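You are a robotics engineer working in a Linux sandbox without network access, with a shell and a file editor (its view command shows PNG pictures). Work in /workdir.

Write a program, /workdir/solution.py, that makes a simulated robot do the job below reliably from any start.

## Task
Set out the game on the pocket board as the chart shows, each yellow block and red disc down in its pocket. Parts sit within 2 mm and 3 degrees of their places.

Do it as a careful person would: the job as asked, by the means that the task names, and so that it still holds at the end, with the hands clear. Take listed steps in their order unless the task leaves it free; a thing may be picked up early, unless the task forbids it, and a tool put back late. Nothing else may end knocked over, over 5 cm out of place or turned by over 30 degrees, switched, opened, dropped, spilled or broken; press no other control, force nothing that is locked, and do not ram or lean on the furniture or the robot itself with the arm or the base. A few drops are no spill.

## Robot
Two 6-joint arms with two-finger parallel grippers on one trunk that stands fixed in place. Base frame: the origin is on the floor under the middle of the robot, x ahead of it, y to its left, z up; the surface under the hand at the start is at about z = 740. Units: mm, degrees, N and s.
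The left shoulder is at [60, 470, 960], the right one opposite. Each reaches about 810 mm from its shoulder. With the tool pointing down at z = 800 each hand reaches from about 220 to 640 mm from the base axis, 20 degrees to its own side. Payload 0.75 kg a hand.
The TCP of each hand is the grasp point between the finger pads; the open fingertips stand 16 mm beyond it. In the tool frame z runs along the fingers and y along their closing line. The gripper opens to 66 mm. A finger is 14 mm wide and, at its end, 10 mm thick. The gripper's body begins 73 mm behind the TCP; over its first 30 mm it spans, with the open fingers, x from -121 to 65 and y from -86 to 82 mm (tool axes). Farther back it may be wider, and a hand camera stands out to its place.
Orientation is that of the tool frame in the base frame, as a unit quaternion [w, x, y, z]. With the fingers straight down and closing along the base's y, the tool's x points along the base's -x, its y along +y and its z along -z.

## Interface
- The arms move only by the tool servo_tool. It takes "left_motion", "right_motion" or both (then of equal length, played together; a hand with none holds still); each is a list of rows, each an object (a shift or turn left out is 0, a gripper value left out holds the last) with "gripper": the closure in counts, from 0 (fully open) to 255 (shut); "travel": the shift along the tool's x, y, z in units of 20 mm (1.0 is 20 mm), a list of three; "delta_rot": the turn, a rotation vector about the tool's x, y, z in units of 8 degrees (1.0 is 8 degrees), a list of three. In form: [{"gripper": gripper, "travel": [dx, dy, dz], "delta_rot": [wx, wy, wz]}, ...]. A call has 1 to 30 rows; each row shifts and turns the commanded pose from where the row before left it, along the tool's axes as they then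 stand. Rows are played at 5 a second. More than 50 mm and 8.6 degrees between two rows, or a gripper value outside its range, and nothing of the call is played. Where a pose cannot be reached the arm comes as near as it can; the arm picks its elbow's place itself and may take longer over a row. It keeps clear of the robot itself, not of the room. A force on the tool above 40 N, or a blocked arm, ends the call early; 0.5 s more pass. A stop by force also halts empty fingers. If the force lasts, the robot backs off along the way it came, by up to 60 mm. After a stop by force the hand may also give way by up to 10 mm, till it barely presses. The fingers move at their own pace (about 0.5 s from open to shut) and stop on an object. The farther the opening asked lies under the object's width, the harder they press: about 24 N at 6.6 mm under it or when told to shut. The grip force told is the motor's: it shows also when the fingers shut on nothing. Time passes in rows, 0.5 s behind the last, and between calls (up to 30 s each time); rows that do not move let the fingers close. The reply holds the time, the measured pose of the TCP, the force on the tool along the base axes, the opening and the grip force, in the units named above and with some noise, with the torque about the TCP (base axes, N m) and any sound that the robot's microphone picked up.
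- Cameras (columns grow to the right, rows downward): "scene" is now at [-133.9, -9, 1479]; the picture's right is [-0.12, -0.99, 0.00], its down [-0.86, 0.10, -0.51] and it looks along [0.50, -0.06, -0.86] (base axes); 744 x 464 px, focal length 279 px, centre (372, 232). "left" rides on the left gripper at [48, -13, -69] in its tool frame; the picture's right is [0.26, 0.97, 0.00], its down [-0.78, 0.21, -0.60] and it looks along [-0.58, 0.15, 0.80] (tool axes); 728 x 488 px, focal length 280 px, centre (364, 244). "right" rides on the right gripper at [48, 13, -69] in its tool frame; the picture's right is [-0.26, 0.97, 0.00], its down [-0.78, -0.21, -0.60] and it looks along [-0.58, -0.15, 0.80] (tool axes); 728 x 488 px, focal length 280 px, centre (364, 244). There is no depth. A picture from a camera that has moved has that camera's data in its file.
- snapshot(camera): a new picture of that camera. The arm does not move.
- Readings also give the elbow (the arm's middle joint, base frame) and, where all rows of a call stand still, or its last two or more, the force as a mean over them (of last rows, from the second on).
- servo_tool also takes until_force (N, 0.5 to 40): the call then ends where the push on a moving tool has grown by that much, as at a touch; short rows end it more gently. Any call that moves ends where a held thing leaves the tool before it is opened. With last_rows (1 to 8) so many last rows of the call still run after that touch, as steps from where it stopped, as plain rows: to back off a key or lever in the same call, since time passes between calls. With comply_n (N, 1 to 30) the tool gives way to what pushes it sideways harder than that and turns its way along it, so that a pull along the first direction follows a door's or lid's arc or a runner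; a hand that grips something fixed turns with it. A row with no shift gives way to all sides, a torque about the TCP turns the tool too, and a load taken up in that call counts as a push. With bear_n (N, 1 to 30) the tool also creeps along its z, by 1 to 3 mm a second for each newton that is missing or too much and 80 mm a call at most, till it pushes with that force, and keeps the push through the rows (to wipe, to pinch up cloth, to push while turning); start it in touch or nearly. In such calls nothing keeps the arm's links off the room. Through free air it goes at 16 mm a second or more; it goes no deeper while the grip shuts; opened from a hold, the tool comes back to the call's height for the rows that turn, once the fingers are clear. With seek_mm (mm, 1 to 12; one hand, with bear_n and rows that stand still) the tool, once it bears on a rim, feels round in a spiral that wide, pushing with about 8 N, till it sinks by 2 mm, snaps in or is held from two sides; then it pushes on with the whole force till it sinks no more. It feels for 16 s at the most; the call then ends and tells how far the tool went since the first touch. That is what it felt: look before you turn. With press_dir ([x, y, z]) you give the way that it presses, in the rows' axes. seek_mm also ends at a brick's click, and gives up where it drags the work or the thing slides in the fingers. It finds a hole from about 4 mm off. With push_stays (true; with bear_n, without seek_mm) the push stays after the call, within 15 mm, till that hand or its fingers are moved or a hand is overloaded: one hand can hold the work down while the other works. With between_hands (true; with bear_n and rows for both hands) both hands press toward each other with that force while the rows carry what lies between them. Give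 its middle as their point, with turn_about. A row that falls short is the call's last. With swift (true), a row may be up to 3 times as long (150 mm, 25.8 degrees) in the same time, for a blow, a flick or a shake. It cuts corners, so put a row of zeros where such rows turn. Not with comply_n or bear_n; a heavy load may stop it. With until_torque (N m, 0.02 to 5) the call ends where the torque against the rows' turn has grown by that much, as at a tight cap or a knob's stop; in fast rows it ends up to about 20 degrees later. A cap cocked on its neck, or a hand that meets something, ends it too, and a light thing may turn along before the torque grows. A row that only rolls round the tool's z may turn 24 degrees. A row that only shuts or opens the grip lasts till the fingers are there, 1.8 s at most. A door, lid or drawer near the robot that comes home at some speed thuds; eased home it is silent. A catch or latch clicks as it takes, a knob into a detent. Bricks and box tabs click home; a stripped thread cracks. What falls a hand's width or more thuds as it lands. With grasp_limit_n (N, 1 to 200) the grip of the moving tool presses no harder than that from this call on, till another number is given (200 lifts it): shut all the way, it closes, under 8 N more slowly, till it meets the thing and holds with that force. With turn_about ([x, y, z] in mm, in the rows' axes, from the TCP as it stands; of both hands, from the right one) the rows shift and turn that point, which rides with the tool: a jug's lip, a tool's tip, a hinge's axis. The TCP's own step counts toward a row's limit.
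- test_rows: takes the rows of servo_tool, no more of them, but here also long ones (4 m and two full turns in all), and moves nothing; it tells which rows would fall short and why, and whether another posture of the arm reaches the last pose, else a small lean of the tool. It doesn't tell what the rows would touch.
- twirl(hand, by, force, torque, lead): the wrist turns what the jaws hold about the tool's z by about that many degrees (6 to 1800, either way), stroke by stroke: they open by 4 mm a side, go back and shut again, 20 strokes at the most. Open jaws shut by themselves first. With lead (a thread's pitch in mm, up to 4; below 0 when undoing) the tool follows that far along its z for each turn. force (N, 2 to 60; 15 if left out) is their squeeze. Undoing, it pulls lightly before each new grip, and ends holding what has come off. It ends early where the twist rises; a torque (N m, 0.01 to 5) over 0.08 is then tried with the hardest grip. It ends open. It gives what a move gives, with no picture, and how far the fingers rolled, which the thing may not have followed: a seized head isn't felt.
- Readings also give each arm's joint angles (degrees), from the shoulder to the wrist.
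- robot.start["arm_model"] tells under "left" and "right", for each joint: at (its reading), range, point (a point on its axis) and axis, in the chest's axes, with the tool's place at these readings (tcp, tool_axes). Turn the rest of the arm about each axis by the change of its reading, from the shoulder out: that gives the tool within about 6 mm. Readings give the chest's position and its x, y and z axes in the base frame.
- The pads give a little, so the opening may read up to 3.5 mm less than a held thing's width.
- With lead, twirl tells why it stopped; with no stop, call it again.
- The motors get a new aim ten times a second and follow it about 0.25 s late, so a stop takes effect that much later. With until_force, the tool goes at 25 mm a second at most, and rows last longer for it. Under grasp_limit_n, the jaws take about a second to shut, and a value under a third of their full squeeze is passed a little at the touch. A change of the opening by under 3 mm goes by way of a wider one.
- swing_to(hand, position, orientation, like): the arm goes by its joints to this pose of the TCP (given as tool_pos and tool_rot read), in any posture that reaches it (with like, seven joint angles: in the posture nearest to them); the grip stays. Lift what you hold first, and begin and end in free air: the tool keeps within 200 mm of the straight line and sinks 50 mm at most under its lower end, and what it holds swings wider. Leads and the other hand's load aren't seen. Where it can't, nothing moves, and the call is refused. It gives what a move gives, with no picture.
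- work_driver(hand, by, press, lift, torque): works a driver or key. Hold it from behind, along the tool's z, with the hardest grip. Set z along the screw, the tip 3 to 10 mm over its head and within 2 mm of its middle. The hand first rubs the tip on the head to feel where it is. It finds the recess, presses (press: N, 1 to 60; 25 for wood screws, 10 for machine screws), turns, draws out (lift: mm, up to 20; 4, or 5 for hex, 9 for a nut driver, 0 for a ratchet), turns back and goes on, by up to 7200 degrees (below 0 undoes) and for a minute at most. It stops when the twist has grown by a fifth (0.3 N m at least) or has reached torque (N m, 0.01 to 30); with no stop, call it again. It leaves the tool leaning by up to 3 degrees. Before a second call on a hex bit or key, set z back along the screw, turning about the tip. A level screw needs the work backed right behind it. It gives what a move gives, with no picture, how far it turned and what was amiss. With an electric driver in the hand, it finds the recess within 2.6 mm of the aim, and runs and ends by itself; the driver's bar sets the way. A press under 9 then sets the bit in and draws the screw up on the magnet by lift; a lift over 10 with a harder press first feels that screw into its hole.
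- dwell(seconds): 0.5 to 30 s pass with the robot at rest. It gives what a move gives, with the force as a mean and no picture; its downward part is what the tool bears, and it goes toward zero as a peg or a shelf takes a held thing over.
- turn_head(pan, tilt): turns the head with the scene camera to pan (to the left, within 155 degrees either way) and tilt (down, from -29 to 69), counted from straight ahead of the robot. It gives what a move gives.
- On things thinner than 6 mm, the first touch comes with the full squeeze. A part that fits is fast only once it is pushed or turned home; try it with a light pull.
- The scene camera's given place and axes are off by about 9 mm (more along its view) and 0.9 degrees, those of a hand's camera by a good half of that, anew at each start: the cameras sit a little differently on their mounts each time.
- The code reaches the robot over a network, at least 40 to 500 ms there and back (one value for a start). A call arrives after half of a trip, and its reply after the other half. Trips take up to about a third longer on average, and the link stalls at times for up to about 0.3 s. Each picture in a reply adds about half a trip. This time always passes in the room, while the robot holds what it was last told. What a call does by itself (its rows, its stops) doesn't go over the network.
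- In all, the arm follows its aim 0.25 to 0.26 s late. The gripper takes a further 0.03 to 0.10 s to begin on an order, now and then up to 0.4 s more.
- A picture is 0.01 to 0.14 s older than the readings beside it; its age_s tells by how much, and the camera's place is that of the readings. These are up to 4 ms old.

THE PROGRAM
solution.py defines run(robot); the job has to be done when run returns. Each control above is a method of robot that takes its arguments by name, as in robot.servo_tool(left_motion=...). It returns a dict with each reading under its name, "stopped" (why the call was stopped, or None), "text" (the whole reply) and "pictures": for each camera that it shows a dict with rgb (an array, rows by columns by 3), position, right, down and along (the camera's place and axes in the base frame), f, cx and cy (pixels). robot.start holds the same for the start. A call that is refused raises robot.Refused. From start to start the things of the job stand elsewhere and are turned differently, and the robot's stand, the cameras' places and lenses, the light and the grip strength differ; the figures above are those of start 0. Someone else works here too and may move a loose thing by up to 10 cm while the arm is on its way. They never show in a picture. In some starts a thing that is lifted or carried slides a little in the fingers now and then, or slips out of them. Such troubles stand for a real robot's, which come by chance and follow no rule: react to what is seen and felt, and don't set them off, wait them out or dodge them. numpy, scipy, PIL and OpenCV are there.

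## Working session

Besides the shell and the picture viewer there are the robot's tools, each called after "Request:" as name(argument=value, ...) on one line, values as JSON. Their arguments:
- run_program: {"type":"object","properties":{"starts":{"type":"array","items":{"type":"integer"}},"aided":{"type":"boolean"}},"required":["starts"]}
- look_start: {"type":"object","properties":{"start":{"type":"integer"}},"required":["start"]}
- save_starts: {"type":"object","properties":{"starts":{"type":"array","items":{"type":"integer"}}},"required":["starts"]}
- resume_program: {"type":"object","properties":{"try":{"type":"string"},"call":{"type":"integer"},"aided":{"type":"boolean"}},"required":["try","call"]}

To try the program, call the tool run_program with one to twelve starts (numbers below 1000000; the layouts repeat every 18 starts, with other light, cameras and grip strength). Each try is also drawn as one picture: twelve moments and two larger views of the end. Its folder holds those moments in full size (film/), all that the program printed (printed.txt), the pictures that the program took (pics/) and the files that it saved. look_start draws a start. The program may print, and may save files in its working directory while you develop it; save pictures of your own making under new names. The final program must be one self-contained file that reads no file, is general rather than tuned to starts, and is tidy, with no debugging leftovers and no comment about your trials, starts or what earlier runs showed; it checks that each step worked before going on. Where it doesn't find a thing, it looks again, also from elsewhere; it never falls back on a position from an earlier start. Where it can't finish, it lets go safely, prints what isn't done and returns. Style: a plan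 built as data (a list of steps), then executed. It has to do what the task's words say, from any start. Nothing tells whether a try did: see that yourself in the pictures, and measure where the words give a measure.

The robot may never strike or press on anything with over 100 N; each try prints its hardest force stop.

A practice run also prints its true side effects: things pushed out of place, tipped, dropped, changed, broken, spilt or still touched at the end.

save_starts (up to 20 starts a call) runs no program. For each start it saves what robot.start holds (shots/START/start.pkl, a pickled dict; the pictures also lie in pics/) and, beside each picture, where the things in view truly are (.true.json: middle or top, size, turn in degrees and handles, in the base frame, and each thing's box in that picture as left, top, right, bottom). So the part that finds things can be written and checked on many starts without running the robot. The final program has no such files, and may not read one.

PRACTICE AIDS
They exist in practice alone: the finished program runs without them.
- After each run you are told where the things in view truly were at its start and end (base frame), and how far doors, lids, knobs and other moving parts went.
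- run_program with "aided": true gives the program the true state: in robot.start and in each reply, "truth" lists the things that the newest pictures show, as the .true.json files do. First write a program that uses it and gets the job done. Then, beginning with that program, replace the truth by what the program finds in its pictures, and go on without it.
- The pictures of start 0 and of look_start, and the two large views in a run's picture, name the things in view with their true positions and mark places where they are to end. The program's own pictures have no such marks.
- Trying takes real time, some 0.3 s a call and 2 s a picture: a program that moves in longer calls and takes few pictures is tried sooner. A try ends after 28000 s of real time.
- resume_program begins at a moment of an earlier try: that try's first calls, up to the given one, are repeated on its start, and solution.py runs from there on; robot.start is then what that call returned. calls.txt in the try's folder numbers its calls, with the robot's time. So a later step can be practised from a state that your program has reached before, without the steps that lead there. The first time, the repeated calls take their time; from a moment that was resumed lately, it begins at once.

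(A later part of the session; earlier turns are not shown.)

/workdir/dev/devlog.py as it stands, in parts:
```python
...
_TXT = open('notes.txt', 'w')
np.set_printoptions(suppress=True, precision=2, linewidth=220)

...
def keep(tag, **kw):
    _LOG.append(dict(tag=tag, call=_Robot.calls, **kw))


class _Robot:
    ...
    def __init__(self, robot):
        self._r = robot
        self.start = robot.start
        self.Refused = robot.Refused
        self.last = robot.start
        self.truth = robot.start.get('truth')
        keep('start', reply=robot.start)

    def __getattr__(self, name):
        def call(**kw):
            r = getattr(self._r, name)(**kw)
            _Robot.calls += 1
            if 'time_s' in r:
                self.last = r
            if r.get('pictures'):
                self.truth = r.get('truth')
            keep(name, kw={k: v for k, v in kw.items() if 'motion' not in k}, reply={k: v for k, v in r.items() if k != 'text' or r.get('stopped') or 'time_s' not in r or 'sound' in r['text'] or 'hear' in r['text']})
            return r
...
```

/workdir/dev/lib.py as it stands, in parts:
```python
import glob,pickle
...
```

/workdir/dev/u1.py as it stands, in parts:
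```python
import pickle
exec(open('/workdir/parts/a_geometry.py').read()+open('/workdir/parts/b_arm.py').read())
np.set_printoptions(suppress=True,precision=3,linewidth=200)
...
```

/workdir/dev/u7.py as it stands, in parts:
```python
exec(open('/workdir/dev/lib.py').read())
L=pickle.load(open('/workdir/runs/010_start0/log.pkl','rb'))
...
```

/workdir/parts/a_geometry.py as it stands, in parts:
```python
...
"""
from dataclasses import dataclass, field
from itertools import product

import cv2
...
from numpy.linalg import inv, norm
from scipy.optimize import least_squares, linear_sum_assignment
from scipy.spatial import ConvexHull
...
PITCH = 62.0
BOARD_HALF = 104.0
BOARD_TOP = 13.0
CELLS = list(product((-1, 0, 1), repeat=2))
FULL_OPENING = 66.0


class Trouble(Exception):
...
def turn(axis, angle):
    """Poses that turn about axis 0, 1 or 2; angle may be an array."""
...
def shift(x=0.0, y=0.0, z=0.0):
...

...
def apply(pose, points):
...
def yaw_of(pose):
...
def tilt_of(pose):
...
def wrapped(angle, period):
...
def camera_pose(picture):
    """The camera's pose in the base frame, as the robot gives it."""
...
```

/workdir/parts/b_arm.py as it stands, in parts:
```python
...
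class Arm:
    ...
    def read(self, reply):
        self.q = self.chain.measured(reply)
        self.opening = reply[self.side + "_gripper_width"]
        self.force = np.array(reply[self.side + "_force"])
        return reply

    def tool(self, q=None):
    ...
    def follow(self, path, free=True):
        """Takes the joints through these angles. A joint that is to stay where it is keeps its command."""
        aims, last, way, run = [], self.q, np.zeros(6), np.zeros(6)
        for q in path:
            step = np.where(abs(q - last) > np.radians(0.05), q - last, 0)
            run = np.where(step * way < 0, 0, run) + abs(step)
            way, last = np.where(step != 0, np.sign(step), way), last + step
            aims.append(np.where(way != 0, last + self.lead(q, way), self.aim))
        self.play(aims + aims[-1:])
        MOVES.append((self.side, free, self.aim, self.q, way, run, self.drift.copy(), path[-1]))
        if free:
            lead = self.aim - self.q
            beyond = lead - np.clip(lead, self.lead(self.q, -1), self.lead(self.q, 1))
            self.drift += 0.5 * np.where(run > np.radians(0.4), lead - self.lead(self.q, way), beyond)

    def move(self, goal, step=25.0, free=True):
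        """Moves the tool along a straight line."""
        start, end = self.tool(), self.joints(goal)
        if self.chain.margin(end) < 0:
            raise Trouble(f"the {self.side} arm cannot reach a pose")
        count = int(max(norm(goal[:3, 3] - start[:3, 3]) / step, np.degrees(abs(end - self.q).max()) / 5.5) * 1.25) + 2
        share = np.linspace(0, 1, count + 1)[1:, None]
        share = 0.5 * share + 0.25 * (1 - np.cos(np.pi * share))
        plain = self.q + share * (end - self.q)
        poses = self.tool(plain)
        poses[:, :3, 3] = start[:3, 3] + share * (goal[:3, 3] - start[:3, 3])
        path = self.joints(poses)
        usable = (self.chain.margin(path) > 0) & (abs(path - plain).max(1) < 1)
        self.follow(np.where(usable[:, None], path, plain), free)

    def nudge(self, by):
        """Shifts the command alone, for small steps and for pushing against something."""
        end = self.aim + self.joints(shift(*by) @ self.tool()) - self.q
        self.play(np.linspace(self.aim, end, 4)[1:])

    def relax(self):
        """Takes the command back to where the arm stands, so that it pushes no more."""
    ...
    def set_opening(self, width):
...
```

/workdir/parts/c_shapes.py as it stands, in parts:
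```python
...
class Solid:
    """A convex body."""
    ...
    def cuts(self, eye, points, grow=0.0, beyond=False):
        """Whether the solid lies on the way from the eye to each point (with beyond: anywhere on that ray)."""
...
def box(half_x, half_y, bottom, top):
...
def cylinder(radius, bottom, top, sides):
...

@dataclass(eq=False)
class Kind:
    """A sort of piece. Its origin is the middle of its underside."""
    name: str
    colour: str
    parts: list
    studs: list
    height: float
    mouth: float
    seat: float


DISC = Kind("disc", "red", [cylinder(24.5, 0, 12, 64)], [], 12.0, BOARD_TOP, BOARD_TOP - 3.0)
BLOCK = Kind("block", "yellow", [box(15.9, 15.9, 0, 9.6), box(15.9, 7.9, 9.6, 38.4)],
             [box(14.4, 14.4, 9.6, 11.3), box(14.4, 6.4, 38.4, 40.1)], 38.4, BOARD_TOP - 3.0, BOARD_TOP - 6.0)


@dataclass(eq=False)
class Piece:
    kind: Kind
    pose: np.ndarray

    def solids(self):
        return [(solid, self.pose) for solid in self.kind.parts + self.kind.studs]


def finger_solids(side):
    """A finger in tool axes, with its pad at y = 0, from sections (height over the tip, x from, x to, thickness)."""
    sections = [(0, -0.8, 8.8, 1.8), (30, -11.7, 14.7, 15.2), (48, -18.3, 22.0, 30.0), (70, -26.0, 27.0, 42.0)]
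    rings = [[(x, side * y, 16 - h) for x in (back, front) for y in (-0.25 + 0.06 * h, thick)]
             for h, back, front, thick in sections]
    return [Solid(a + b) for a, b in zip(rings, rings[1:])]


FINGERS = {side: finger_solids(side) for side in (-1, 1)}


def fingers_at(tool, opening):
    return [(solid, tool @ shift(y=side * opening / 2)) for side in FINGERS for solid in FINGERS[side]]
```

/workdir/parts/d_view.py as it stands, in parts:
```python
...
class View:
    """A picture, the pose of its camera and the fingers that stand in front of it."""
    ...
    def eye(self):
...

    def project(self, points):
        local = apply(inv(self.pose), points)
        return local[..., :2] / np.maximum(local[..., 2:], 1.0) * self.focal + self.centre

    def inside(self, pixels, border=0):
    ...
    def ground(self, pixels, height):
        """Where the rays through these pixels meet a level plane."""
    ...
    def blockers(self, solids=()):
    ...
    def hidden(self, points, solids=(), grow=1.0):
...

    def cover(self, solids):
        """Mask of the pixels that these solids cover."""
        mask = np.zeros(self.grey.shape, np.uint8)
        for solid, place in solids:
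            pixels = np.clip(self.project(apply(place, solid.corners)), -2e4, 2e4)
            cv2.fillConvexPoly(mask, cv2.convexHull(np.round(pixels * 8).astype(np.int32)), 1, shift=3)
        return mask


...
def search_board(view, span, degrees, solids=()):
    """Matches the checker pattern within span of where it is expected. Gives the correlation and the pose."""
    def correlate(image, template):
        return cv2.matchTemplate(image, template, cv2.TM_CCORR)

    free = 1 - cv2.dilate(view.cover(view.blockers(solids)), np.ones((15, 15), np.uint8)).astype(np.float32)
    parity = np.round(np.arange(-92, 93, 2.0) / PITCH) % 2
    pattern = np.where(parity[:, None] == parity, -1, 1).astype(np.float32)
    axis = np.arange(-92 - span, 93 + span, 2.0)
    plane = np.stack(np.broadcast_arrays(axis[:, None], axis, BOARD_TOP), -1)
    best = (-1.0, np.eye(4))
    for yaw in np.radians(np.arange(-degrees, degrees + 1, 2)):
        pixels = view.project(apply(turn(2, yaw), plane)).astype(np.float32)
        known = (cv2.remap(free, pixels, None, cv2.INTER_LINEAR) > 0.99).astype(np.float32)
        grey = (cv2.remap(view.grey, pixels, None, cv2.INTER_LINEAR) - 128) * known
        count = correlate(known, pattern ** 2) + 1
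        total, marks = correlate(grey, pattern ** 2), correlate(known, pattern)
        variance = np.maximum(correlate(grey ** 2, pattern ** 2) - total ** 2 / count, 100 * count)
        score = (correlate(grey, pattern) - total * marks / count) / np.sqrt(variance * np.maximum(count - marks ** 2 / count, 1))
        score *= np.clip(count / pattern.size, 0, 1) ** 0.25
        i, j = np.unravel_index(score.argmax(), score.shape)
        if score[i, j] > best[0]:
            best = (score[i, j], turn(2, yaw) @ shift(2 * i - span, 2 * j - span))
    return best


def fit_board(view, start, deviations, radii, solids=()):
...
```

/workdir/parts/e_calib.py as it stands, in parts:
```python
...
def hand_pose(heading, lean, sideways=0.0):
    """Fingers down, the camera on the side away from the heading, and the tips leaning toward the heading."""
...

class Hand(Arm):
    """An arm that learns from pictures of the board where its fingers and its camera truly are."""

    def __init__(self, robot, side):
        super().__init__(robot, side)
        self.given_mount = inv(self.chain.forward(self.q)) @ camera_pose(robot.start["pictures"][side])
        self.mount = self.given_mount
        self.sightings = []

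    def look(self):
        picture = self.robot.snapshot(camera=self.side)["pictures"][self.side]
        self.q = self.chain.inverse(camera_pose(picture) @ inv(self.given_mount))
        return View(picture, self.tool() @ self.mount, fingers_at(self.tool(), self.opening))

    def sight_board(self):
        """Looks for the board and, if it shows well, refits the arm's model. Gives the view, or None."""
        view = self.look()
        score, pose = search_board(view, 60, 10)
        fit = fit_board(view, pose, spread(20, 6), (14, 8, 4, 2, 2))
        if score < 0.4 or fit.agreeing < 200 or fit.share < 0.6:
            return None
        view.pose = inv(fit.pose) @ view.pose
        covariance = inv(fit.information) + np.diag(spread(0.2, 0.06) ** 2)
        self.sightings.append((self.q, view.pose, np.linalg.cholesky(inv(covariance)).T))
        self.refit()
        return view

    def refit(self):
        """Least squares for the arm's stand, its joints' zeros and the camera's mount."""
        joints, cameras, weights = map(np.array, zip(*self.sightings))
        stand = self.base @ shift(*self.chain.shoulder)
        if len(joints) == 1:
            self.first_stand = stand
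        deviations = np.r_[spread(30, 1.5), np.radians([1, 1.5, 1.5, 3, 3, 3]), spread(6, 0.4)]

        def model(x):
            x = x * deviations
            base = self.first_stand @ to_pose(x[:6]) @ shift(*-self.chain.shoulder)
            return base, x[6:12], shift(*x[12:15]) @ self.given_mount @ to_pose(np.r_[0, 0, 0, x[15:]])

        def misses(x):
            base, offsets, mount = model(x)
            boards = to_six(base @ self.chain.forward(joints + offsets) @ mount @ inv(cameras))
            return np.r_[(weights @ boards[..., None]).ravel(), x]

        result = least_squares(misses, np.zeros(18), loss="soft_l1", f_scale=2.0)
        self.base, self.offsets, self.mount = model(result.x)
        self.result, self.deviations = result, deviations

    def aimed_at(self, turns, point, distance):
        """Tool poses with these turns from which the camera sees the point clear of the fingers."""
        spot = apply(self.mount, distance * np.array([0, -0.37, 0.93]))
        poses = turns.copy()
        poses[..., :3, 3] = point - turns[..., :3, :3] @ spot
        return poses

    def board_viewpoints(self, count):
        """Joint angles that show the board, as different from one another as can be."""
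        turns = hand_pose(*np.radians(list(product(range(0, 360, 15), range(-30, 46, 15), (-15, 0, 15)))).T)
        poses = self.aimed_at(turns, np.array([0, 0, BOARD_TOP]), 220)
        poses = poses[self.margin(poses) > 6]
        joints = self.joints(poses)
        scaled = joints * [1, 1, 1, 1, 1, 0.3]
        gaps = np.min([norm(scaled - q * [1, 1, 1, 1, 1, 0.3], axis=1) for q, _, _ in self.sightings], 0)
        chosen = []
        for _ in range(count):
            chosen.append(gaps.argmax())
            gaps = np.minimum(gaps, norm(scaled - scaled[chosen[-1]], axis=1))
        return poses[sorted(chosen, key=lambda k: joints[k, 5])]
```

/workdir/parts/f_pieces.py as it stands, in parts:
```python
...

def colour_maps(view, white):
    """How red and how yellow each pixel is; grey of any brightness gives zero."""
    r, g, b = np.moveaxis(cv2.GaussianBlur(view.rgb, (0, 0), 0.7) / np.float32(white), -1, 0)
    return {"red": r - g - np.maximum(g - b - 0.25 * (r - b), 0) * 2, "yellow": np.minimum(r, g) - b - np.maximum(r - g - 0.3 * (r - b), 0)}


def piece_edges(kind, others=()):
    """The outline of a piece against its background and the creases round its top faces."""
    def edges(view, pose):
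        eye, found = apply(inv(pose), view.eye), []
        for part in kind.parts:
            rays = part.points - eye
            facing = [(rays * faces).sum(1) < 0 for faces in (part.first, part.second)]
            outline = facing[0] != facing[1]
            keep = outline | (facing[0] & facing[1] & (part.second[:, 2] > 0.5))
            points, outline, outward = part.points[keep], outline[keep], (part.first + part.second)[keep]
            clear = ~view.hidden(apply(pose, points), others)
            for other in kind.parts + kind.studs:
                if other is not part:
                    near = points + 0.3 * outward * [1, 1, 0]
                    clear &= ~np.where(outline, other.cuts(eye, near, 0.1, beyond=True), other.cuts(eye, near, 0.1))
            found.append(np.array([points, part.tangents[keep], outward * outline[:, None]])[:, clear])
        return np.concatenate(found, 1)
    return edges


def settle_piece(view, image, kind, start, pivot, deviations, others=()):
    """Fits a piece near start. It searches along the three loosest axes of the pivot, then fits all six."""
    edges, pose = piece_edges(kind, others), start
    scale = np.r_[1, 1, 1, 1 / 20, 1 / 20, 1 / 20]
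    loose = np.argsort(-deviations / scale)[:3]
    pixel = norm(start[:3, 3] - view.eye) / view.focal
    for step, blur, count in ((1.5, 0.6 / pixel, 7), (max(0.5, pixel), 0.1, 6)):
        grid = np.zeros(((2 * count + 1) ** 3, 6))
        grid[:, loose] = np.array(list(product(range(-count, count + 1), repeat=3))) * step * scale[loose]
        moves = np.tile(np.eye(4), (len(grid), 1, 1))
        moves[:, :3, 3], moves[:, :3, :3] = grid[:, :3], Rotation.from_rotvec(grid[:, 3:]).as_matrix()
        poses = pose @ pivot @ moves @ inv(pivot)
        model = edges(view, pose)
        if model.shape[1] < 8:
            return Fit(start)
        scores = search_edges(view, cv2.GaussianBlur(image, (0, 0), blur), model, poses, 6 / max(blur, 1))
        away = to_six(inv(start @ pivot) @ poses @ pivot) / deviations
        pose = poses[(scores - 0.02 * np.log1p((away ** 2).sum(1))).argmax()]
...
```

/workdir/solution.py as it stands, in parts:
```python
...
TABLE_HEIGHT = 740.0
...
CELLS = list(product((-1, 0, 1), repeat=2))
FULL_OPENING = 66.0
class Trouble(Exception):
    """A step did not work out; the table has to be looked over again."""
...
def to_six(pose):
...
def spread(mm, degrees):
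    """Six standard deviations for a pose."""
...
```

View /tmp/o.png

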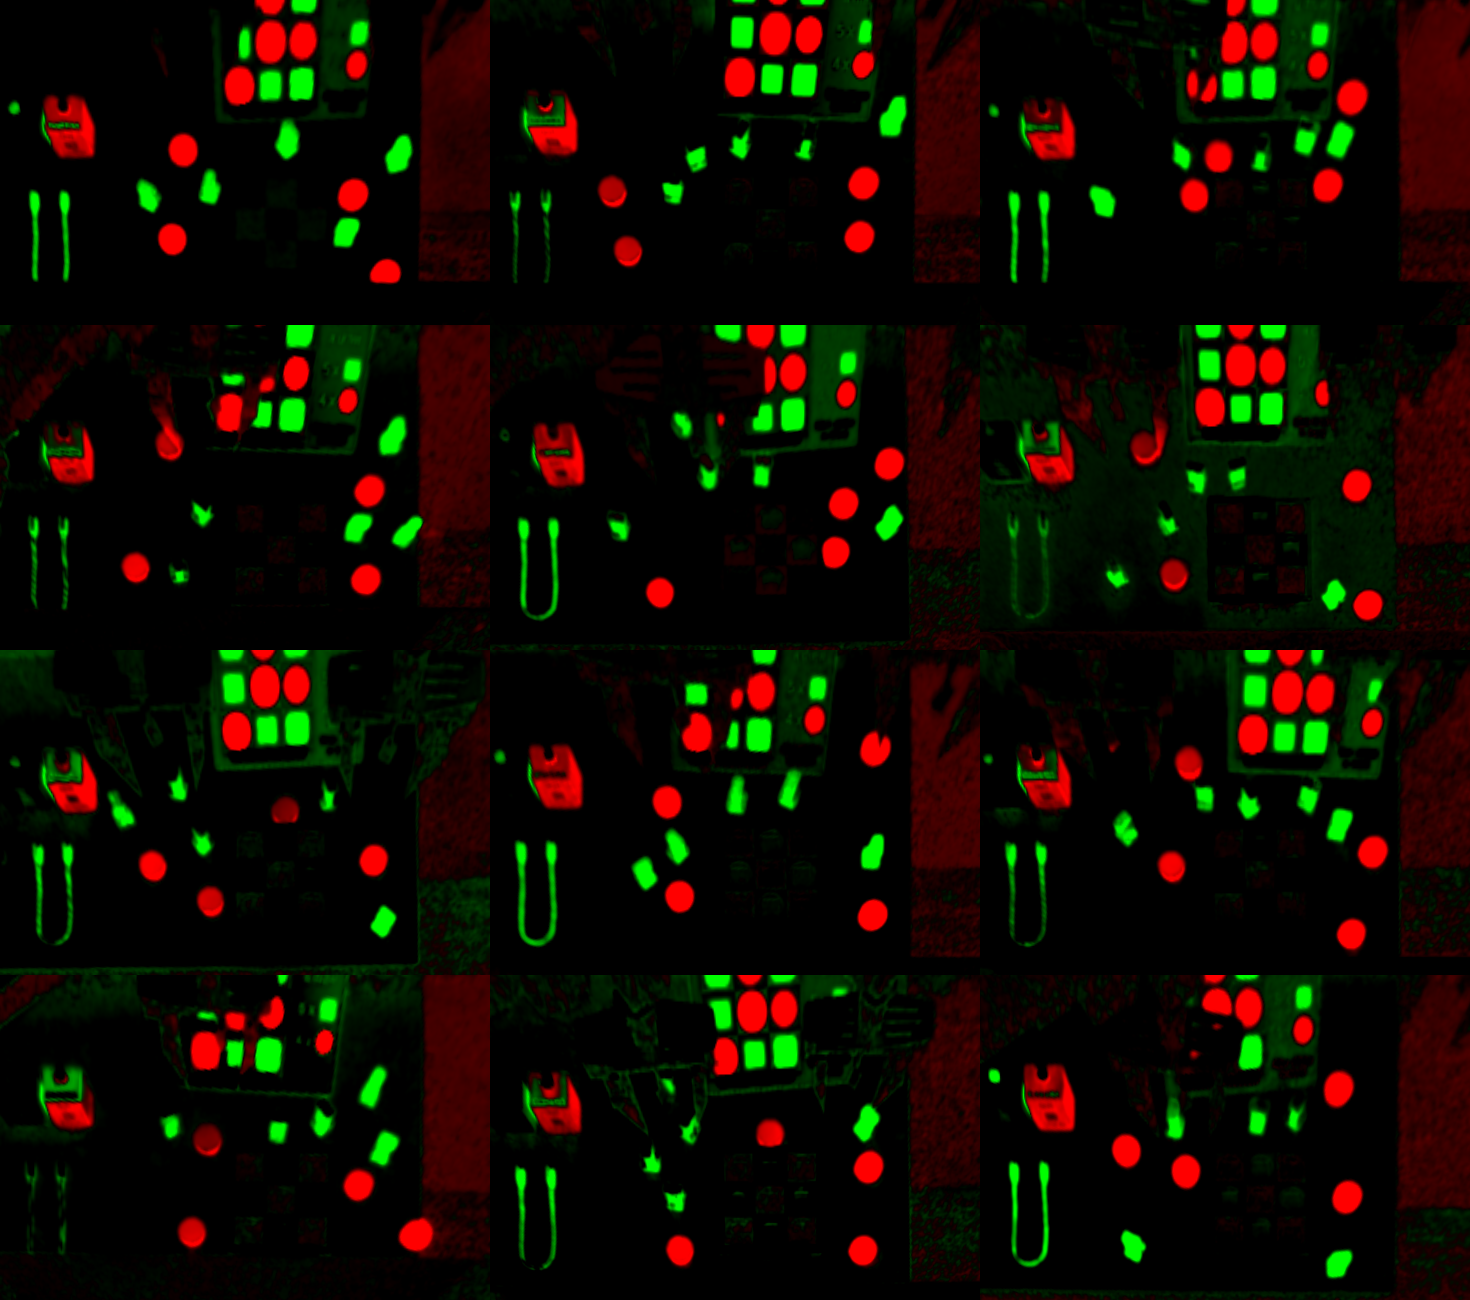

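```bash
cd /workdir; df -h . | tail -1; du -sh runs; python3 - <<'E'
import re
p='parts/a_geometry.py'; s=open(p).read()
s=s.replace("from dataclasses import dataclass, field\nfrom itertools import product\n","from dataclasses import dataclass, field, replace\nfrom functools import cached_property\nfrom itertools import product\n")
s=s.replace("from scipy.optimize","from scipy.ndimage import maximum_filter\nfrom scipy.optimize")
s=s.replace("FULL_OPENING = 66.0\n","FULL_OPENING = 66.0\nSAFE_HEIGHT = 55.0\n")
open(p,'w').write(s)

p='parts/c_shapes.py'; s=open(p).read()
a=s.index("@dataclass(eq=False)\nclass Kind"); b=s.index("def finger_solids")
s=s[:a]+'''@dataclass(eq=False)
class Kind:
    """A sort of piece. Its origin is the middle of its underside."""
    name: str
    colour: str
    parts: list
    studs: list
    hull: list
    height: float
    mouth: float    # height of its pocket's rim
    seat: float     # height of its pocket's floor
    widths: tuple   # its width between the fingers, for each of the evenly spaced headings it can be held at
    tips: float     # height of the fingertips over its underside when it is held


DISC = Kind("red disc", "red", parts=[cylinder(24.5, 0, 12, 64)], studs=[], hull=[cylinder(24.8, 0, 12, 20)],
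            height=12.0, mouth=BOARD_TOP, seat=9.0, widths=(49.0,) * 24, tips=5.0)
BLOCK = Kind("yellow block", "yellow", parts=[box(15.9, 15.9, 0, 9.6), box(15.9, 7.9, 9.6, 38.4)],
             studs=[box(14.4, 14.4, 9.6, 11.3), box(14.4, 6.4, 38.4, 40.1)],
             hull=[box(15.9, 15.9, 0, 11.3), box(15.9, 7.9, 0, 40.1)],
             height=38.4, mouth=9.0, seat=4.0, widths=(15.8, 31.8) * 2, tips=14.5)
KINDS = (DISC, BLOCK)
UNKNOWN_SHAPE = cylinder(30, 0, 42, 12)
BOARD_SHAPE = box(BOARD_HALF, BOARD_HALF, 0, BOARD_TOP)


def seat_pose(kind, cell):
    return shift(PITCH * cell[0], PITCH * cell[1], kind.seat)


def over_board(pose):
    return abs(pose[:2, 3]).max() < BOARD_HALF


@dataclass(eq=False)
class Piece:
    """A piece, or a patch of its colour that may be one. It is known once a hand's camera has measured it."""
    kind: Kind
    pose: np.ndarray
    known: bool = False

    @property
    def middle(self):
        return apply(self.pose, np.array([0, 0, self.kind.height / 2]))

    def gap_to(self, point):
        return norm(self.middle[:2] - point[:2])

    def solids(self):
        return [(solid, self.pose) for solid in self.kind.parts + self.kind.studs]

    def hull(self):
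        return [(solid, self.pose) for solid in (self.kind.hull if self.known else [UNKNOWN_SHAPE])]

    def sits_in(self, cell):
        off = inv(seat_pose(self.kind, cell)) @ self.pose
        square = self.kind is DISC or abs(wrapped(yaw_of(off), np.pi / 2)) < np.radians(3)
        return self.known and square and norm(off[:2, 3]) < 2 and abs(off[2, 3]) < 2 and tilt_of(off) < np.radians(3.5)


'''+s[b:]
open(p,'w').write(s)

p='parts/d_view.py'; s=open(p).read()
s=s.replace('''    def project(self, points):''','''    @cached_property
    def colours(self):
        """How red, yellow and blue each pixel is. Grey, which most of the picture is taken to be, gives zero."""
        rgb = cv2.GaussianBlur(self.rgb, (0, 0), 0.7)
        sample = rgb[::4, ::4].reshape(-1, 3)
        sample = np.vstack([sample[(sample.min(1) > 45) & (sample.max(1) < 245)], np.ones(3, np.float32)])
        r, g, b = np.moveaxis(rgb / np.median(sample / sample.mean(1, keepdims=True), 0), -1, 0)
        return {"red": r - g - 2 * np.maximum(g - b - 0.25 * (r - b), 0),
                "yellow": np.minimum(r, g) - b - np.maximum(r - g - 0.3 * (r - b), 0),
                "blue": b - r}

    def purity(self, colour):
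        """Like colours, but much the same in light and shade."""
        return np.maximum(self.colours[colour], 0) / (1.3 * self.grey + 60)

    def sample(self, image, points):
        return cv2.remap(image, self.project(points).astype(np.float32), None, cv2.INTER_LINEAR)

    def project(self, points):''')
s=s.replace('''        pixels = view.project(apply(turn(2, yaw), plane)).astype(np.float32)
        known = (cv2.remap(free, pixels, None, cv2.INTER_LINEAR) > 0.99).astype(np.float32)
        grey = (cv2.remap(view.grey, pixels, None, cv2.INTER_LINEAR) - 128) * known
''','''        turned = apply(turn(2, yaw), plane)
        known = (view.sample(free, turned) > 0.99).astype(np.float32)
        grey = (view.sample(view.grey, turned) - 128) * known
''')
open(p,'w').write(s)

p='parts/f_pieces.py'; s=open(p).read()
a=s.index("def colour_maps"); b=s.index("def piece_edges")
s=s[:a]+'''def spot_patches(view, kind):
    """Places where a patch of the kind's colour and size shows, as (strength, point), the strongest first."""
    step, scale = 3.0, 16.0 if kind is DISC else 13.0
    plane = np.stack(np.meshgrid(np.arange(-330, 460, step), np.arange(-540, 540, step), kind.height / 2,
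                                 indexing="ij"), -1)[:, :, 0]
    shown = view.sample(np.minimum(view.purity(kind.colour), 0.25) * 4, plane)
    smooth = cv2.GaussianBlur(shown, (0, 0), scale / step)
    xx, xy, yy = (cv2.Sobel(smooth, -1, *order, scale=-(scale / step) ** 2 / 4) for order in ((2, 0), (1, 1), (0, 2)))
    bump = (xx + yy) / 2 - np.hypot((xx - yy) / 2, xy)
    peaks = (bump == maximum_filter(bump, 17)) & (bump > 0.035)
    return sorted(zip(bump[peaks], plane[peaks]), key=lambda patch: -patch[0])


'''+s[b:]
open(p,'w').write(s)
E
cat > dev/w3.py <<'E'
from lib import *
import json
for s in range(18):
    S=pickle.load(open(f'/workdir/shots/{s}/start.pkl','rb')); p=S['pictures']['scene']
    v=View(p,shift(-450,0,-740)@camera_pose(p))
    sc,B=search_board(v,320,4)
    v.pose=inv(B)@v.pose
    L=pickle.load(open('layouts.pkl','rb'))[s]
    for k in KINDS:
        T=np.array([t['centre'][:2]-L['board'] for t in L['things'] if k.name.split()[1] in t['name']])
        out=[]
        for b,pt in spot_patches(v,k):
            d=norm(T-pt[:2],axis=1).min()
            if d<30: out.append('%.2f:%d'%(b,d))
            elif not(pt[0]>205 and -220<pt[1]<170): out.append('[%.2f %d,%d]'%(b,*pt[:2]))
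        print(s,k.colour,len(T),*out)
E
cd dev; time python3 w3.py
```

```text
/dev/vda        252G  1.9G   80G   3% /
435M	runs
0 red 4 0.28:4 0.28:13 0.25:7 0.24:10 [0.18 171,444] [0.17 174,399] [0.17 237,411] [0.10 228,459]
0 yellow 5 0.22:13 0.21:11 0.20:14 0.19:11 0.19:13 [0.16 42,426] [0.16 42,486] [0.12 195,456] [0.11 225,534] [0.11 195,405] [0.05 -102,486] [0.05 -99,423]
1 red 4 0.26:12 0.25:11 0.22:6 [0.21 174,411] [0.19 174,462] 0.19:4 [0.08 240,453] [0.04 396,-312]
1 yellow 5 0.29:4 0.29:1 0.26:5 0.21:8 0.19:8 [0.13 39,504] [0.13 231,-252] [0.11 36,444] [0.10 213,471] [0.10 204,420]
2 red 4 0.28:3 0.26:3 0.24:14 0.22:18 [0.22 162,396] [0.18 159,444] [0.05 222,441]
2 yellow 5 0.25:9 0.23:3 0.23:12 0.19:12 0.19:24 0.18:14 [0.16 42,486] [0.16 42,429] [0.11 222,537] [0.10 192,465] [0.08 189,408] [0.06 -105,489]
3 red 4 0.28:5 0.28:3 0.26:5 [0.23 162,393] [0.18 165,444] 0.15:5
3 yellow 5 0.25:9 0.22:13 0.20:10 0.19:14 0.18:16 [0.13 240,-231] [0.12 36,486] [0.11 33,429] [0.09 189,465] [0.08 198,408]
4 red 4 0.30:3 0.27:9 0.26:4 0.25:8 [0.19 168,399] [0.16 168,441] [0.11 234,411] [0.09 225,456]
4 yellow 5 0.27:13 0.27:10 0.26:8 0.19:10 0.19:12 [0.18 36,489] [0.17 39,429] [0.08 189,408] [0.07 177,465] [0.04 -105,492]
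5 red 4 0.29:6 0.27:4 [0.22 165,399] 0.18:10 [0.17 168,450] 0.13:11 [0.06 282,357] [0.04 237,441] [0.04 285,-291]
5 yellow 5 0.28:10 0.28:4 0.26:6 0.26:11 0.22:7 [0.08 213,456] [0.08 33,489] [0.07 213,411] [0.06 33,426]
6 red 4 0.28:5 0.27:9 0.22:1 [0.18 165,396] [0.17 165,441] 0.13:11
6 yellow 5 0.27:12 0.24:15 0.22:19 0.21:8 0.18:11 [0.17 36,420] [0.16 33,477] [0.12 201,453] [0.10 204,405]
7 red 4 0.27:5 0.26:11 0.26:10 0.26:8 [0.17 168,405] [0.17 171,450] [0.10 243,417] [0.06 228,462] [0.04 39,-306]
7 yellow 5 0.20:11 0.20:9 0.20:11 0.19:11 0.19:10 [0.16 39,432] [0.16 42,492] [0.15 228,537] [0.08 195,474] [0.06 189,-45] [0.06 219,408] [0.05 -147,468] [0.04 -123,426]
8 red 4 [0.29 309,-225] 0.27:2 0.27:2 0.25:4 0.21:6 [0.21 171,405] [0.17 168,453] [0.13 231,447] [0.07 264,294]
8 yellow 5 0.27:9 0.25:3 0.23:3 0.20:10 0.20:22 [0.17 39,432] 0.16:14 [0.16 36,492] [0.15 363,-225] [0.12 195,465] [0.09 195,414] [0.09 222,537] [0.04 204,-144]
9 red 4 0.28:4 0.23:1 0.22:6 [0.19 177,399] [0.17 177,450] 0.13:6
9 yellow 5 0.30:4 0.28:1 0.27:8 0.20:22 0.19:10 0.18:14 [0.10 225,456] [0.10 231,411] [0.05 183,465] [0.04 33,432] [0.04 39,492]
10 red 4 0.30:9 0.29:4 0.28:4 0.25:4 [0.19 168,402] [0.15 168,453] [0.10 222,444] [0.04 48,-306]
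10 yellow 5 0.30:6 0.27:14 0.18:13 0.18:23 0.17:13 [0.17 42,492] 0.15:5 [0.15 39,432] [0.10 204,462] [0.07 186,417] [0.06 222,411]
11 red 4 0.25:13 0.25:15 0.25:10 0.22:19 [0.15 186,402] [0.14 183,444] [0.11 252,408] [0.10 234,447]
11 yellow 5 0.24:3 0.21:11 0.21:12 0.20:10 0.20:9 [0.17 240,534] [0.16 51,486] [0.15 51,429] [0.07 183,459] [0.07 228,402] [0.05 222,450] [0.05 -138,453] [0.04 -108,420]
12 red 4 0.27:3 0.26:6 0.24:15 0.23:5 [0.18 180,411] [0.16 177,459] [0.07 231,456] [0.04 15,-303]
12 yellow 5 0.28:9 0.27:6 0.23:12 0.18:9 0.17:10 [0.15 33,498] [0.15 33,438] [0.14 186,-207] [0.07 204,417] [0.07 207,468] [0.04 -129,432]
13 red 4 0.28:5 0.26:5 0.25:2 0.22:14 [0.20 291,177] [0.19 330,180] [0.19 180,405] [0.16 174,453] [0.09 237,468] [0.04 459,-369]
13 yellow 5 0.26:7 0.24:9 0.21:10 0.21:9 [0.20 456,189] [0.18 366,180] [0.18 45,495] [0.18 45,432] 0.17:11 [0.10 201,477] [0.10 213,420] [0.08 228,537] [0.04 -120,429]
14 red 4 0.30:7 0.28:8 [0.21 156,381] 0.19:9 [0.18 156,435] 0.13:17 [0.09 231,405] [0.06 207,363] [0.04 -210,-540] [0.04 -294,-540]
14 yellow 5 0.29:12 0.24:16 0.21:23 0.19:21 0.19:23 0.18:17 0.13:16 [0.11 24,474] [0.07 192,387] [0.06 192,435] [0.05 24,417]
15 red 4 0.30:3 0.29:4 [0.21 174,396] 0.19:5 0.19:7 [0.16 171,447] [0.04 369,-297] [0.04 240,444]
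15 yellow 5 0.31:6 0.26:11 0.20:8 0.19:16 0.18:12 [0.13 213,459] [0.12 45,483] [0.10 213,411] [0.09 42,423] [0.04 459,180] [0.04 201,-171]
16 red 4 0.28:8 0.26:6 0.24:4 0.24:13 [0.20 240,411] [0.15 174,444] [0.15 174,399] [0.11 231,459]
16 yellow 5 0.24:11 0.22:11 0.21:6 0.20:17 0.19:16 [0.16 42,429] [0.16 42,486] [0.12 198,453] [0.11 195,405] [0.04 228,522]
17 red 4 0.28:0 0.27:7 0.24:13 0.23:2 [0.18 249,429] [0.16 186,459] [0.13 171,405] [0.07 249,480] [0.05 414,-540]
17 yellow 5 0.24:5 0.20:4 0.19:3 0.18:12 [0.17 51,498] 0.17:17 [0.16 48,435] [0.08 210,483] [0.04 210,417] [0.04 -108,501] [0.04 3,63] [0.04 0,-60] [0.04 -141,456] [0.04 -60,0] [0.04 66,0]
real	0m4.689s
user	0m4.038s
sys	0m0.851s
```

```bash
cd /workdir; python3 - <<'E'
p='parts/f_pieces.py'; s=open(p).read()
s=s.replace("step, scale = 3.0, 16.0 if kind is DISC else 13.0","step, scale = 3.0, 15.0").replace("maximum_filter(bump, 17)) & (bump > 0.035)","maximum_filter(bump, 21)) & (bump > 0.05)")
s=s.replace('''def settle_piece(view, image, kind, start, pivot, deviations, others=()):
    """Fits a piece near start. It searches along the three loosest axes of the pivot, then fits all six."""
    edges, pose = piece_edges(kind, others), start
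''','''def settle_piece(view, kind, start, pivot, deviations, others=()):
    """Fits a piece near start. It searches along the three loosest axes of the pivot, then fits all six."""
    image, edges, pose = view.colours[kind.colour], piece_edges(kind, others), start
''').replace("clear = ~view.hidden(apply(pose, points), others)","clear = ~view.hidden(apply(pose, points), [*others, (BOARD_CORE, np.eye(4))])")
s+='''

def match_outline(view, evidence, piece, span):
    """Slides a piece over the table, by span at most, till it covers the most evidence. Gives the sum and the piece."""
    mask = view.cover(piece.solids())
    x, y, w, h = cv2.boundingRect(mask)
    if not w:
        return 0.0, piece
    pad = int(span * view.focal / norm(piece.middle - view.eye)) + 1
    window = np.pad(evidence, pad)[y:y + h + 2 * pad, x:x + w + 2 * pad]
    sums = cv2.matchTemplate(window, mask[y:y + h, x:x + w].astype(np.float32), cv2.TM_CCORR)
    _, best, _, at = cv2.minMaxLoc(sums)
    middle = view.ground(view.project(piece.middle) + at - pad, piece.middle[2])
    return best, replace(piece, pose=shift(*(middle - piece.middle)) @ piece.pose)


def locate_piece(view, kind, near, others):
    """Measures the piece that lies near this point. Gives None if there is none."""
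    free = 1 - view.cover(view.blockers(others))
    evidence = (np.clip(view.purity(kind.colour) * 12 - 0.6, -0.6, 1) * free).astype(np.float32)
    yaws = np.radians(np.arange(0, 180, 12 if kind is BLOCK else 180))
    for span in (30, 8):
        place = shift(*near[:2])
        place[2, 3] = kind.mouth - 1 if over_board(place) else 0
        matches = [match_outline(view, evidence, Piece(kind, place @ turn(2, yaw)), span) for yaw in yaws]
        matches.sort(key=lambda match: -match[0])
        near = matches[0][1].middle
    rough, loose_yaw = matches[0][1], 8 if kind is BLOCK else 0.01
    starts = [rough.pose, rough.pose @ turn(2, np.pi / 2)][:len(yaws)]
    deviations = spread((4, 4, 2), (0.5, 0.5, loose_yaw))
    if over_board(rough.pose):
        deviations = spread((4, 4, 2.5), (5, 5, loose_yaw))
        cell = np.round(rough.pose[:2, 3] / PITCH)
        starts += [seat_pose(kind, cell) @ turn(2, yaw) for yaw in (0, np.pi / 2)[:len(yaws)]]
    fit = max((settle_piece(view, kind, start, shift(z=kind.height / 2), deviations, others) for start in starts),
              key=lambda fit: fit.share)
    found = Piece(kind, fit.pose, known=True)
    mask = view.cover(found.solids()) * free
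    fill = (evidence * mask).sum() / max(mask.sum(), 1)
    note("locate", kind.colour, to_six(fit.pose) / spread(1, 1), "d %.0f sought %d share %.2f fill %.2f" % (norm(view.eye - found.middle), fit.sought, fit.share, fill))  # DEV
    return found if fit.agreeing > 30 and fit.share > 0.45 and fill > 0.1 else None


# ---------------------------------------------------------------- the chart

CHART_HEIGHT = 92.0
CHART_SHAPE = Solid([(x, y, z) for y in (-205, 115) for x, z in ((-115, 0), (-115, 8), (120, 0), (120, 108))])


def quarter_turned(cells, turns):
    return np.round(np.asarray(cells) @ turn(2, turns * np.pi / 2)[:2, :2].T, 6)


def stripe_turns(view, frame):
    """Quarter turns from the near side of a 3 by 3 grid to the side that bears the blue stripe."""
    near_side = np.stack(np.meshgrid(np.linspace(-1.8, -1.5, 7), np.linspace(-0.8, 0.8, 9)), -1)
    return int(np.argmax([view.sample(view.colours["blue"], quarter_turned(near_side, turns) @ frame[:2] + frame[2])
                          .max(1).mean() for turns in range(4)]))


def read_chart(view):
    """Finds the grid of nine red and yellow marks. Gives the kind for each cell and the chart's pose, or None."""
    kinds, pixels = [], np.zeros((0, 2))
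    for kind in KINDS:
        _, _, stats, middles = cv2.connectedComponentsWithStats((view.purity(kind.colour) > 0.2).astype(np.uint8))
        marks = middles[1:][stats[1:, cv2.CC_STAT_AREA] > 25]
        kinds, pixels = kinds + [kind] * len(marks), np.vstack([pixels, marks])
    points, grid = view.ground(pixels, CHART_HEIGHT / 2), np.c_[CELLS, np.ones(9)]
    for middle in points if len(points) >= 9 else ():
        nine = np.argsort(norm(points - middle, axis=1))[:9]
        rows = nine[np.argsort(points[nine, 0])].reshape(3, 3)
        order = np.take_along_axis(rows, np.argsort(points[rows, 1]), 1).ravel()
        frame = np.linalg.lstsq(grid, points[order], rcond=None)[0]
        if abs(grid @ frame - points[order]).max() < 0.15 * norm(frame[1]) and not over_board(shift(*middle)):
            turns = stripe_turns(view, np.array([[PITCH, 0, 0], [0, PITCH, 0], [0, 0, BOARD_TOP]])) - stripe_turns(view, frame)
            cells = quarter_turned(CELLS, turns).astype(int).tolist()
            pose = shift(*points[order[4], :2]) @ turn(2, np.arctan2(-frame[1, 0], frame[1, 1]))
            return {tuple(cell): kinds[k] for cell, k in zip(cells, order)}, pose
    return None
'''
open(p,'w').write(s)

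p='parts/c_shapes.py'; s=open(p).read()
s=s.replace("BOARD_SHAPE = box(BOARD_HALF, BOARD_HALF, 0, BOARD_TOP)\n","BOARD_SHAPE = box(BOARD_HALF, BOARD_HALF, 0, BOARD_TOP)\nBOARD_CORE = box(BOARD_HALF, BOARD_HALF, 0, BOARD_TOP - 1.5)\nROBOT_STAND = Solid(list(product((-400, 192), (-700, 700), (0, 833))))\n")
s=s.replace('''def finger_solids(side):''','''FINGER_SECTIONS = np.array([(0, -0.8, 8.8, 1.8), (30, -11.7, 14.7, 15.2), (48, -18.3, 22.0, 30.0), (70, -26.0, 27.0, 42.0)])


def finger_solids(side):''').replace("    sections = [(0, -0.8, 8.8, 1.8), (30, -11.7, 14.7, 15.2), (48, -18.3, 22.0, 30.0), (70, -26.0, 27.0, 42.0)]\n","").replace("thick in sections]","thick in FINGER_SECTIONS]")
s+='''

def finger_points():
    """Points round the left finger, whose tip is blunter than it looks."""
    points = []
    for h in (0, 6, 12, 20, 28, 38, 48):
        back, front, thick = (np.interp(h, FINGER_SECTIONS[:, 0], FINGER_SECTIONS[:, k]) for k in (1, 2, 3))
        points += product(np.linspace(min(back, -3), max(front, 11), 3), (0, max(thick, 10)), [16 - h])
    return np.array(points)


FINGER_POINTS = finger_points()
BODY_POINTS = np.array([*product((32, 52, 72), (-38, -13, 13, 38), (-62, -100)),
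                        *product((-35, 0, 35), np.linspace(-86, 86, 9), [-68]),
                        *product((-60, -90, -121), (-30, 0, 30), [-73]),
                        *product((-50, 50), (-50, 0, 50), (-130, -190))], float)


def gripper_points(tools, openings):
    """Points of the fingers and of the gripper's body, for many tool poses at once."""
    left = FINGER_POINTS + np.multiply.outer(openings, [0, 0.5, 0])[..., None, :]
    return apply(tools, np.concatenate([left, left * [1, -1, 1]], -2)), apply(tools, BODY_POINTS)
'''
open(p,'w').write(s)

p='parts/b_arm.py'; s=open(p).read()
a=s.index("    def move(self"); b=s.index("    def nudge")
s=s[:a]+'''    def line(self, start, goal, step):
        """Joint angles that take the tool along a straight line, easing in and out."""
        first, last = self.joints(start), self.joints(goal)
        count = int(max(norm(goal[:3, 3] - start[:3, 3]) / step, np.degrees(abs(last - first).max()) / 5.5) * 1.25) + 2
        share = np.linspace(0, 1, count + 1)[1:, None]
        share = 0.5 * share + 0.25 * (1 - np.cos(np.pi * share))
        plain = first + share * (last - first)
        poses = self.tool(plain)
        poses[:, :3, 3] = start[:3, 3] + share * (goal[:3, 3] - start[:3, 3])
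        path = self.joints(poses)
        usable = (self.chain.margin(path) > 0) & (abs(path - plain).max(1) < 1)
        return np.where(usable[:, None], path, plain)

    def move(self, goal, step=25.0, free=True):
        if self.margin(goal) < -3:
            raise Trouble(f"the {self.side} arm cannot reach a pose")
        self.follow(self.line(self.tool(), goal, step), free)

'''+s[b:]
s=s.replace("self.drift.copy(), path[-1]))\n","self.drift.copy(), path[-1]))  # DEV\n")
open(p,'w').write(s)

p='parts/e_calib.py'; s=open(p).read()
s=s.replace("        self.result, self.deviations = result, deviations\n","")
s=s.replace("        self.sightings = []\n","        self.sightings = []\n        self.load, self.grip, self.grip_width = None, np.eye(4), 0.0\n")
s=s.replace('''        return View(picture, self.tool() @ self.mount, fingers_at(self.tool(), self.opening))
''','''        keep("view", side=self.side, pose=self.tool() @ self.mount, tool=self.tool(), opening=self.opening, grip=self.grip, f=picture["f"])  # DEV
        return View(picture, self.tool() @ self.mount, fingers_at(self.tool(), self.opening))

    def look_near_board(self, solids):
        """Takes a picture and corrects the arm's model for the present posture by what shows of the board."""
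        view = self.look()
        fit = fit_board(view, np.eye(4), spread(1.5, 0.4), (5, 3, 2, 2), solids)
        note("board", fit.sought, fit.agreeing, to_six(fit.pose) / spread(1, 1))  # DEV
        if fit.agreeing > 50 and fit.share > 0.5:
            view.pose, self.local = inv(fit.pose) @ view.pose, inv(fit.pose) @ self.local
        return view
''')
s=s.replace('''    def board_viewpoints(self, count):
        """Joint angles that show the board, as different from one another as can be."""
        turns = hand_pose(*np.radians(list(product(range(0, 360, 15), range(-30, 46, 15), (-15, 0, 15)))).T)
        poses = self.aimed_at(turns, np.array([0, 0, BOARD_TOP]), 220)
        poses = poses[self.margin(poses) > 6]
        joints''','''    def most_varied(self, poses, count):
        """Those poses whose joint angles differ most from one another and from the sightings so far."""
        joints''')
s=s.replace('''class Hand(Arm):''','''VIEW_TURNS = hand_pose(*np.radians(list(product(range(0, 360, 15), range(-30, 46, 15), (0, -15, 15)))).T)


class Hand(Arm):''')
s=s.replace('''    def aimed_at(self, turns, point, distance):
        """Tool poses with these turns from which the camera sees the point clear of the fingers."""
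        spot = apply(self.mount, distance * np.array([0, -0.37, 0.93]))
        poses = turns.copy()
        poses[..., :3, 3] = point - turns[..., :3, :3] @ spot
        return poses
''','''    def aimed_at(self, point, distance):
        """Tool poses within reach from which the camera sees the point clear of the fingers."""
        poses = VIEW_TURNS.copy()
        poses[:, :3, 3] = point - poses[:, :3, :3] @ apply(self.mount, distance * np.array([0, -0.37, 0.93]))
        return poses[self.margin(poses) > 6]
''')
s=s.replace('''        if score < 0.4 or fit.agreeing < 200''','''        note("sight", self.side, "%.2f" % score, fit.sought, fit.agreeing, to_six(fit.pose) / spread(1, 1))  # DEV
        if score < 0.4 or fit.agreeing < 200''')
open(p,'w').write(s)
E
cat > parts/g_table.py <<'E'


# ---------------------------------------------------------------- holds and room

LEANS = np.radians([-20, -10, 0, 10, 20, 30, 40, 50])
PAD = np.array(list(product(np.linspace(-3, 11, 8), [0], np.linspace(-10, 16, 27))))
TRAVEL_HEIGHT = 88.0
PICK_PLAY, RELEASE_PLAY = 16.0, 8.0


def holds_of(kind):
    """Tool poses in a piece's frame, by heading and lean, with the touching part of the pads on its axis."""
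    holds = []
    for lean in LEANS:
        pad = apply(hand_pose(0, lean), PAD)
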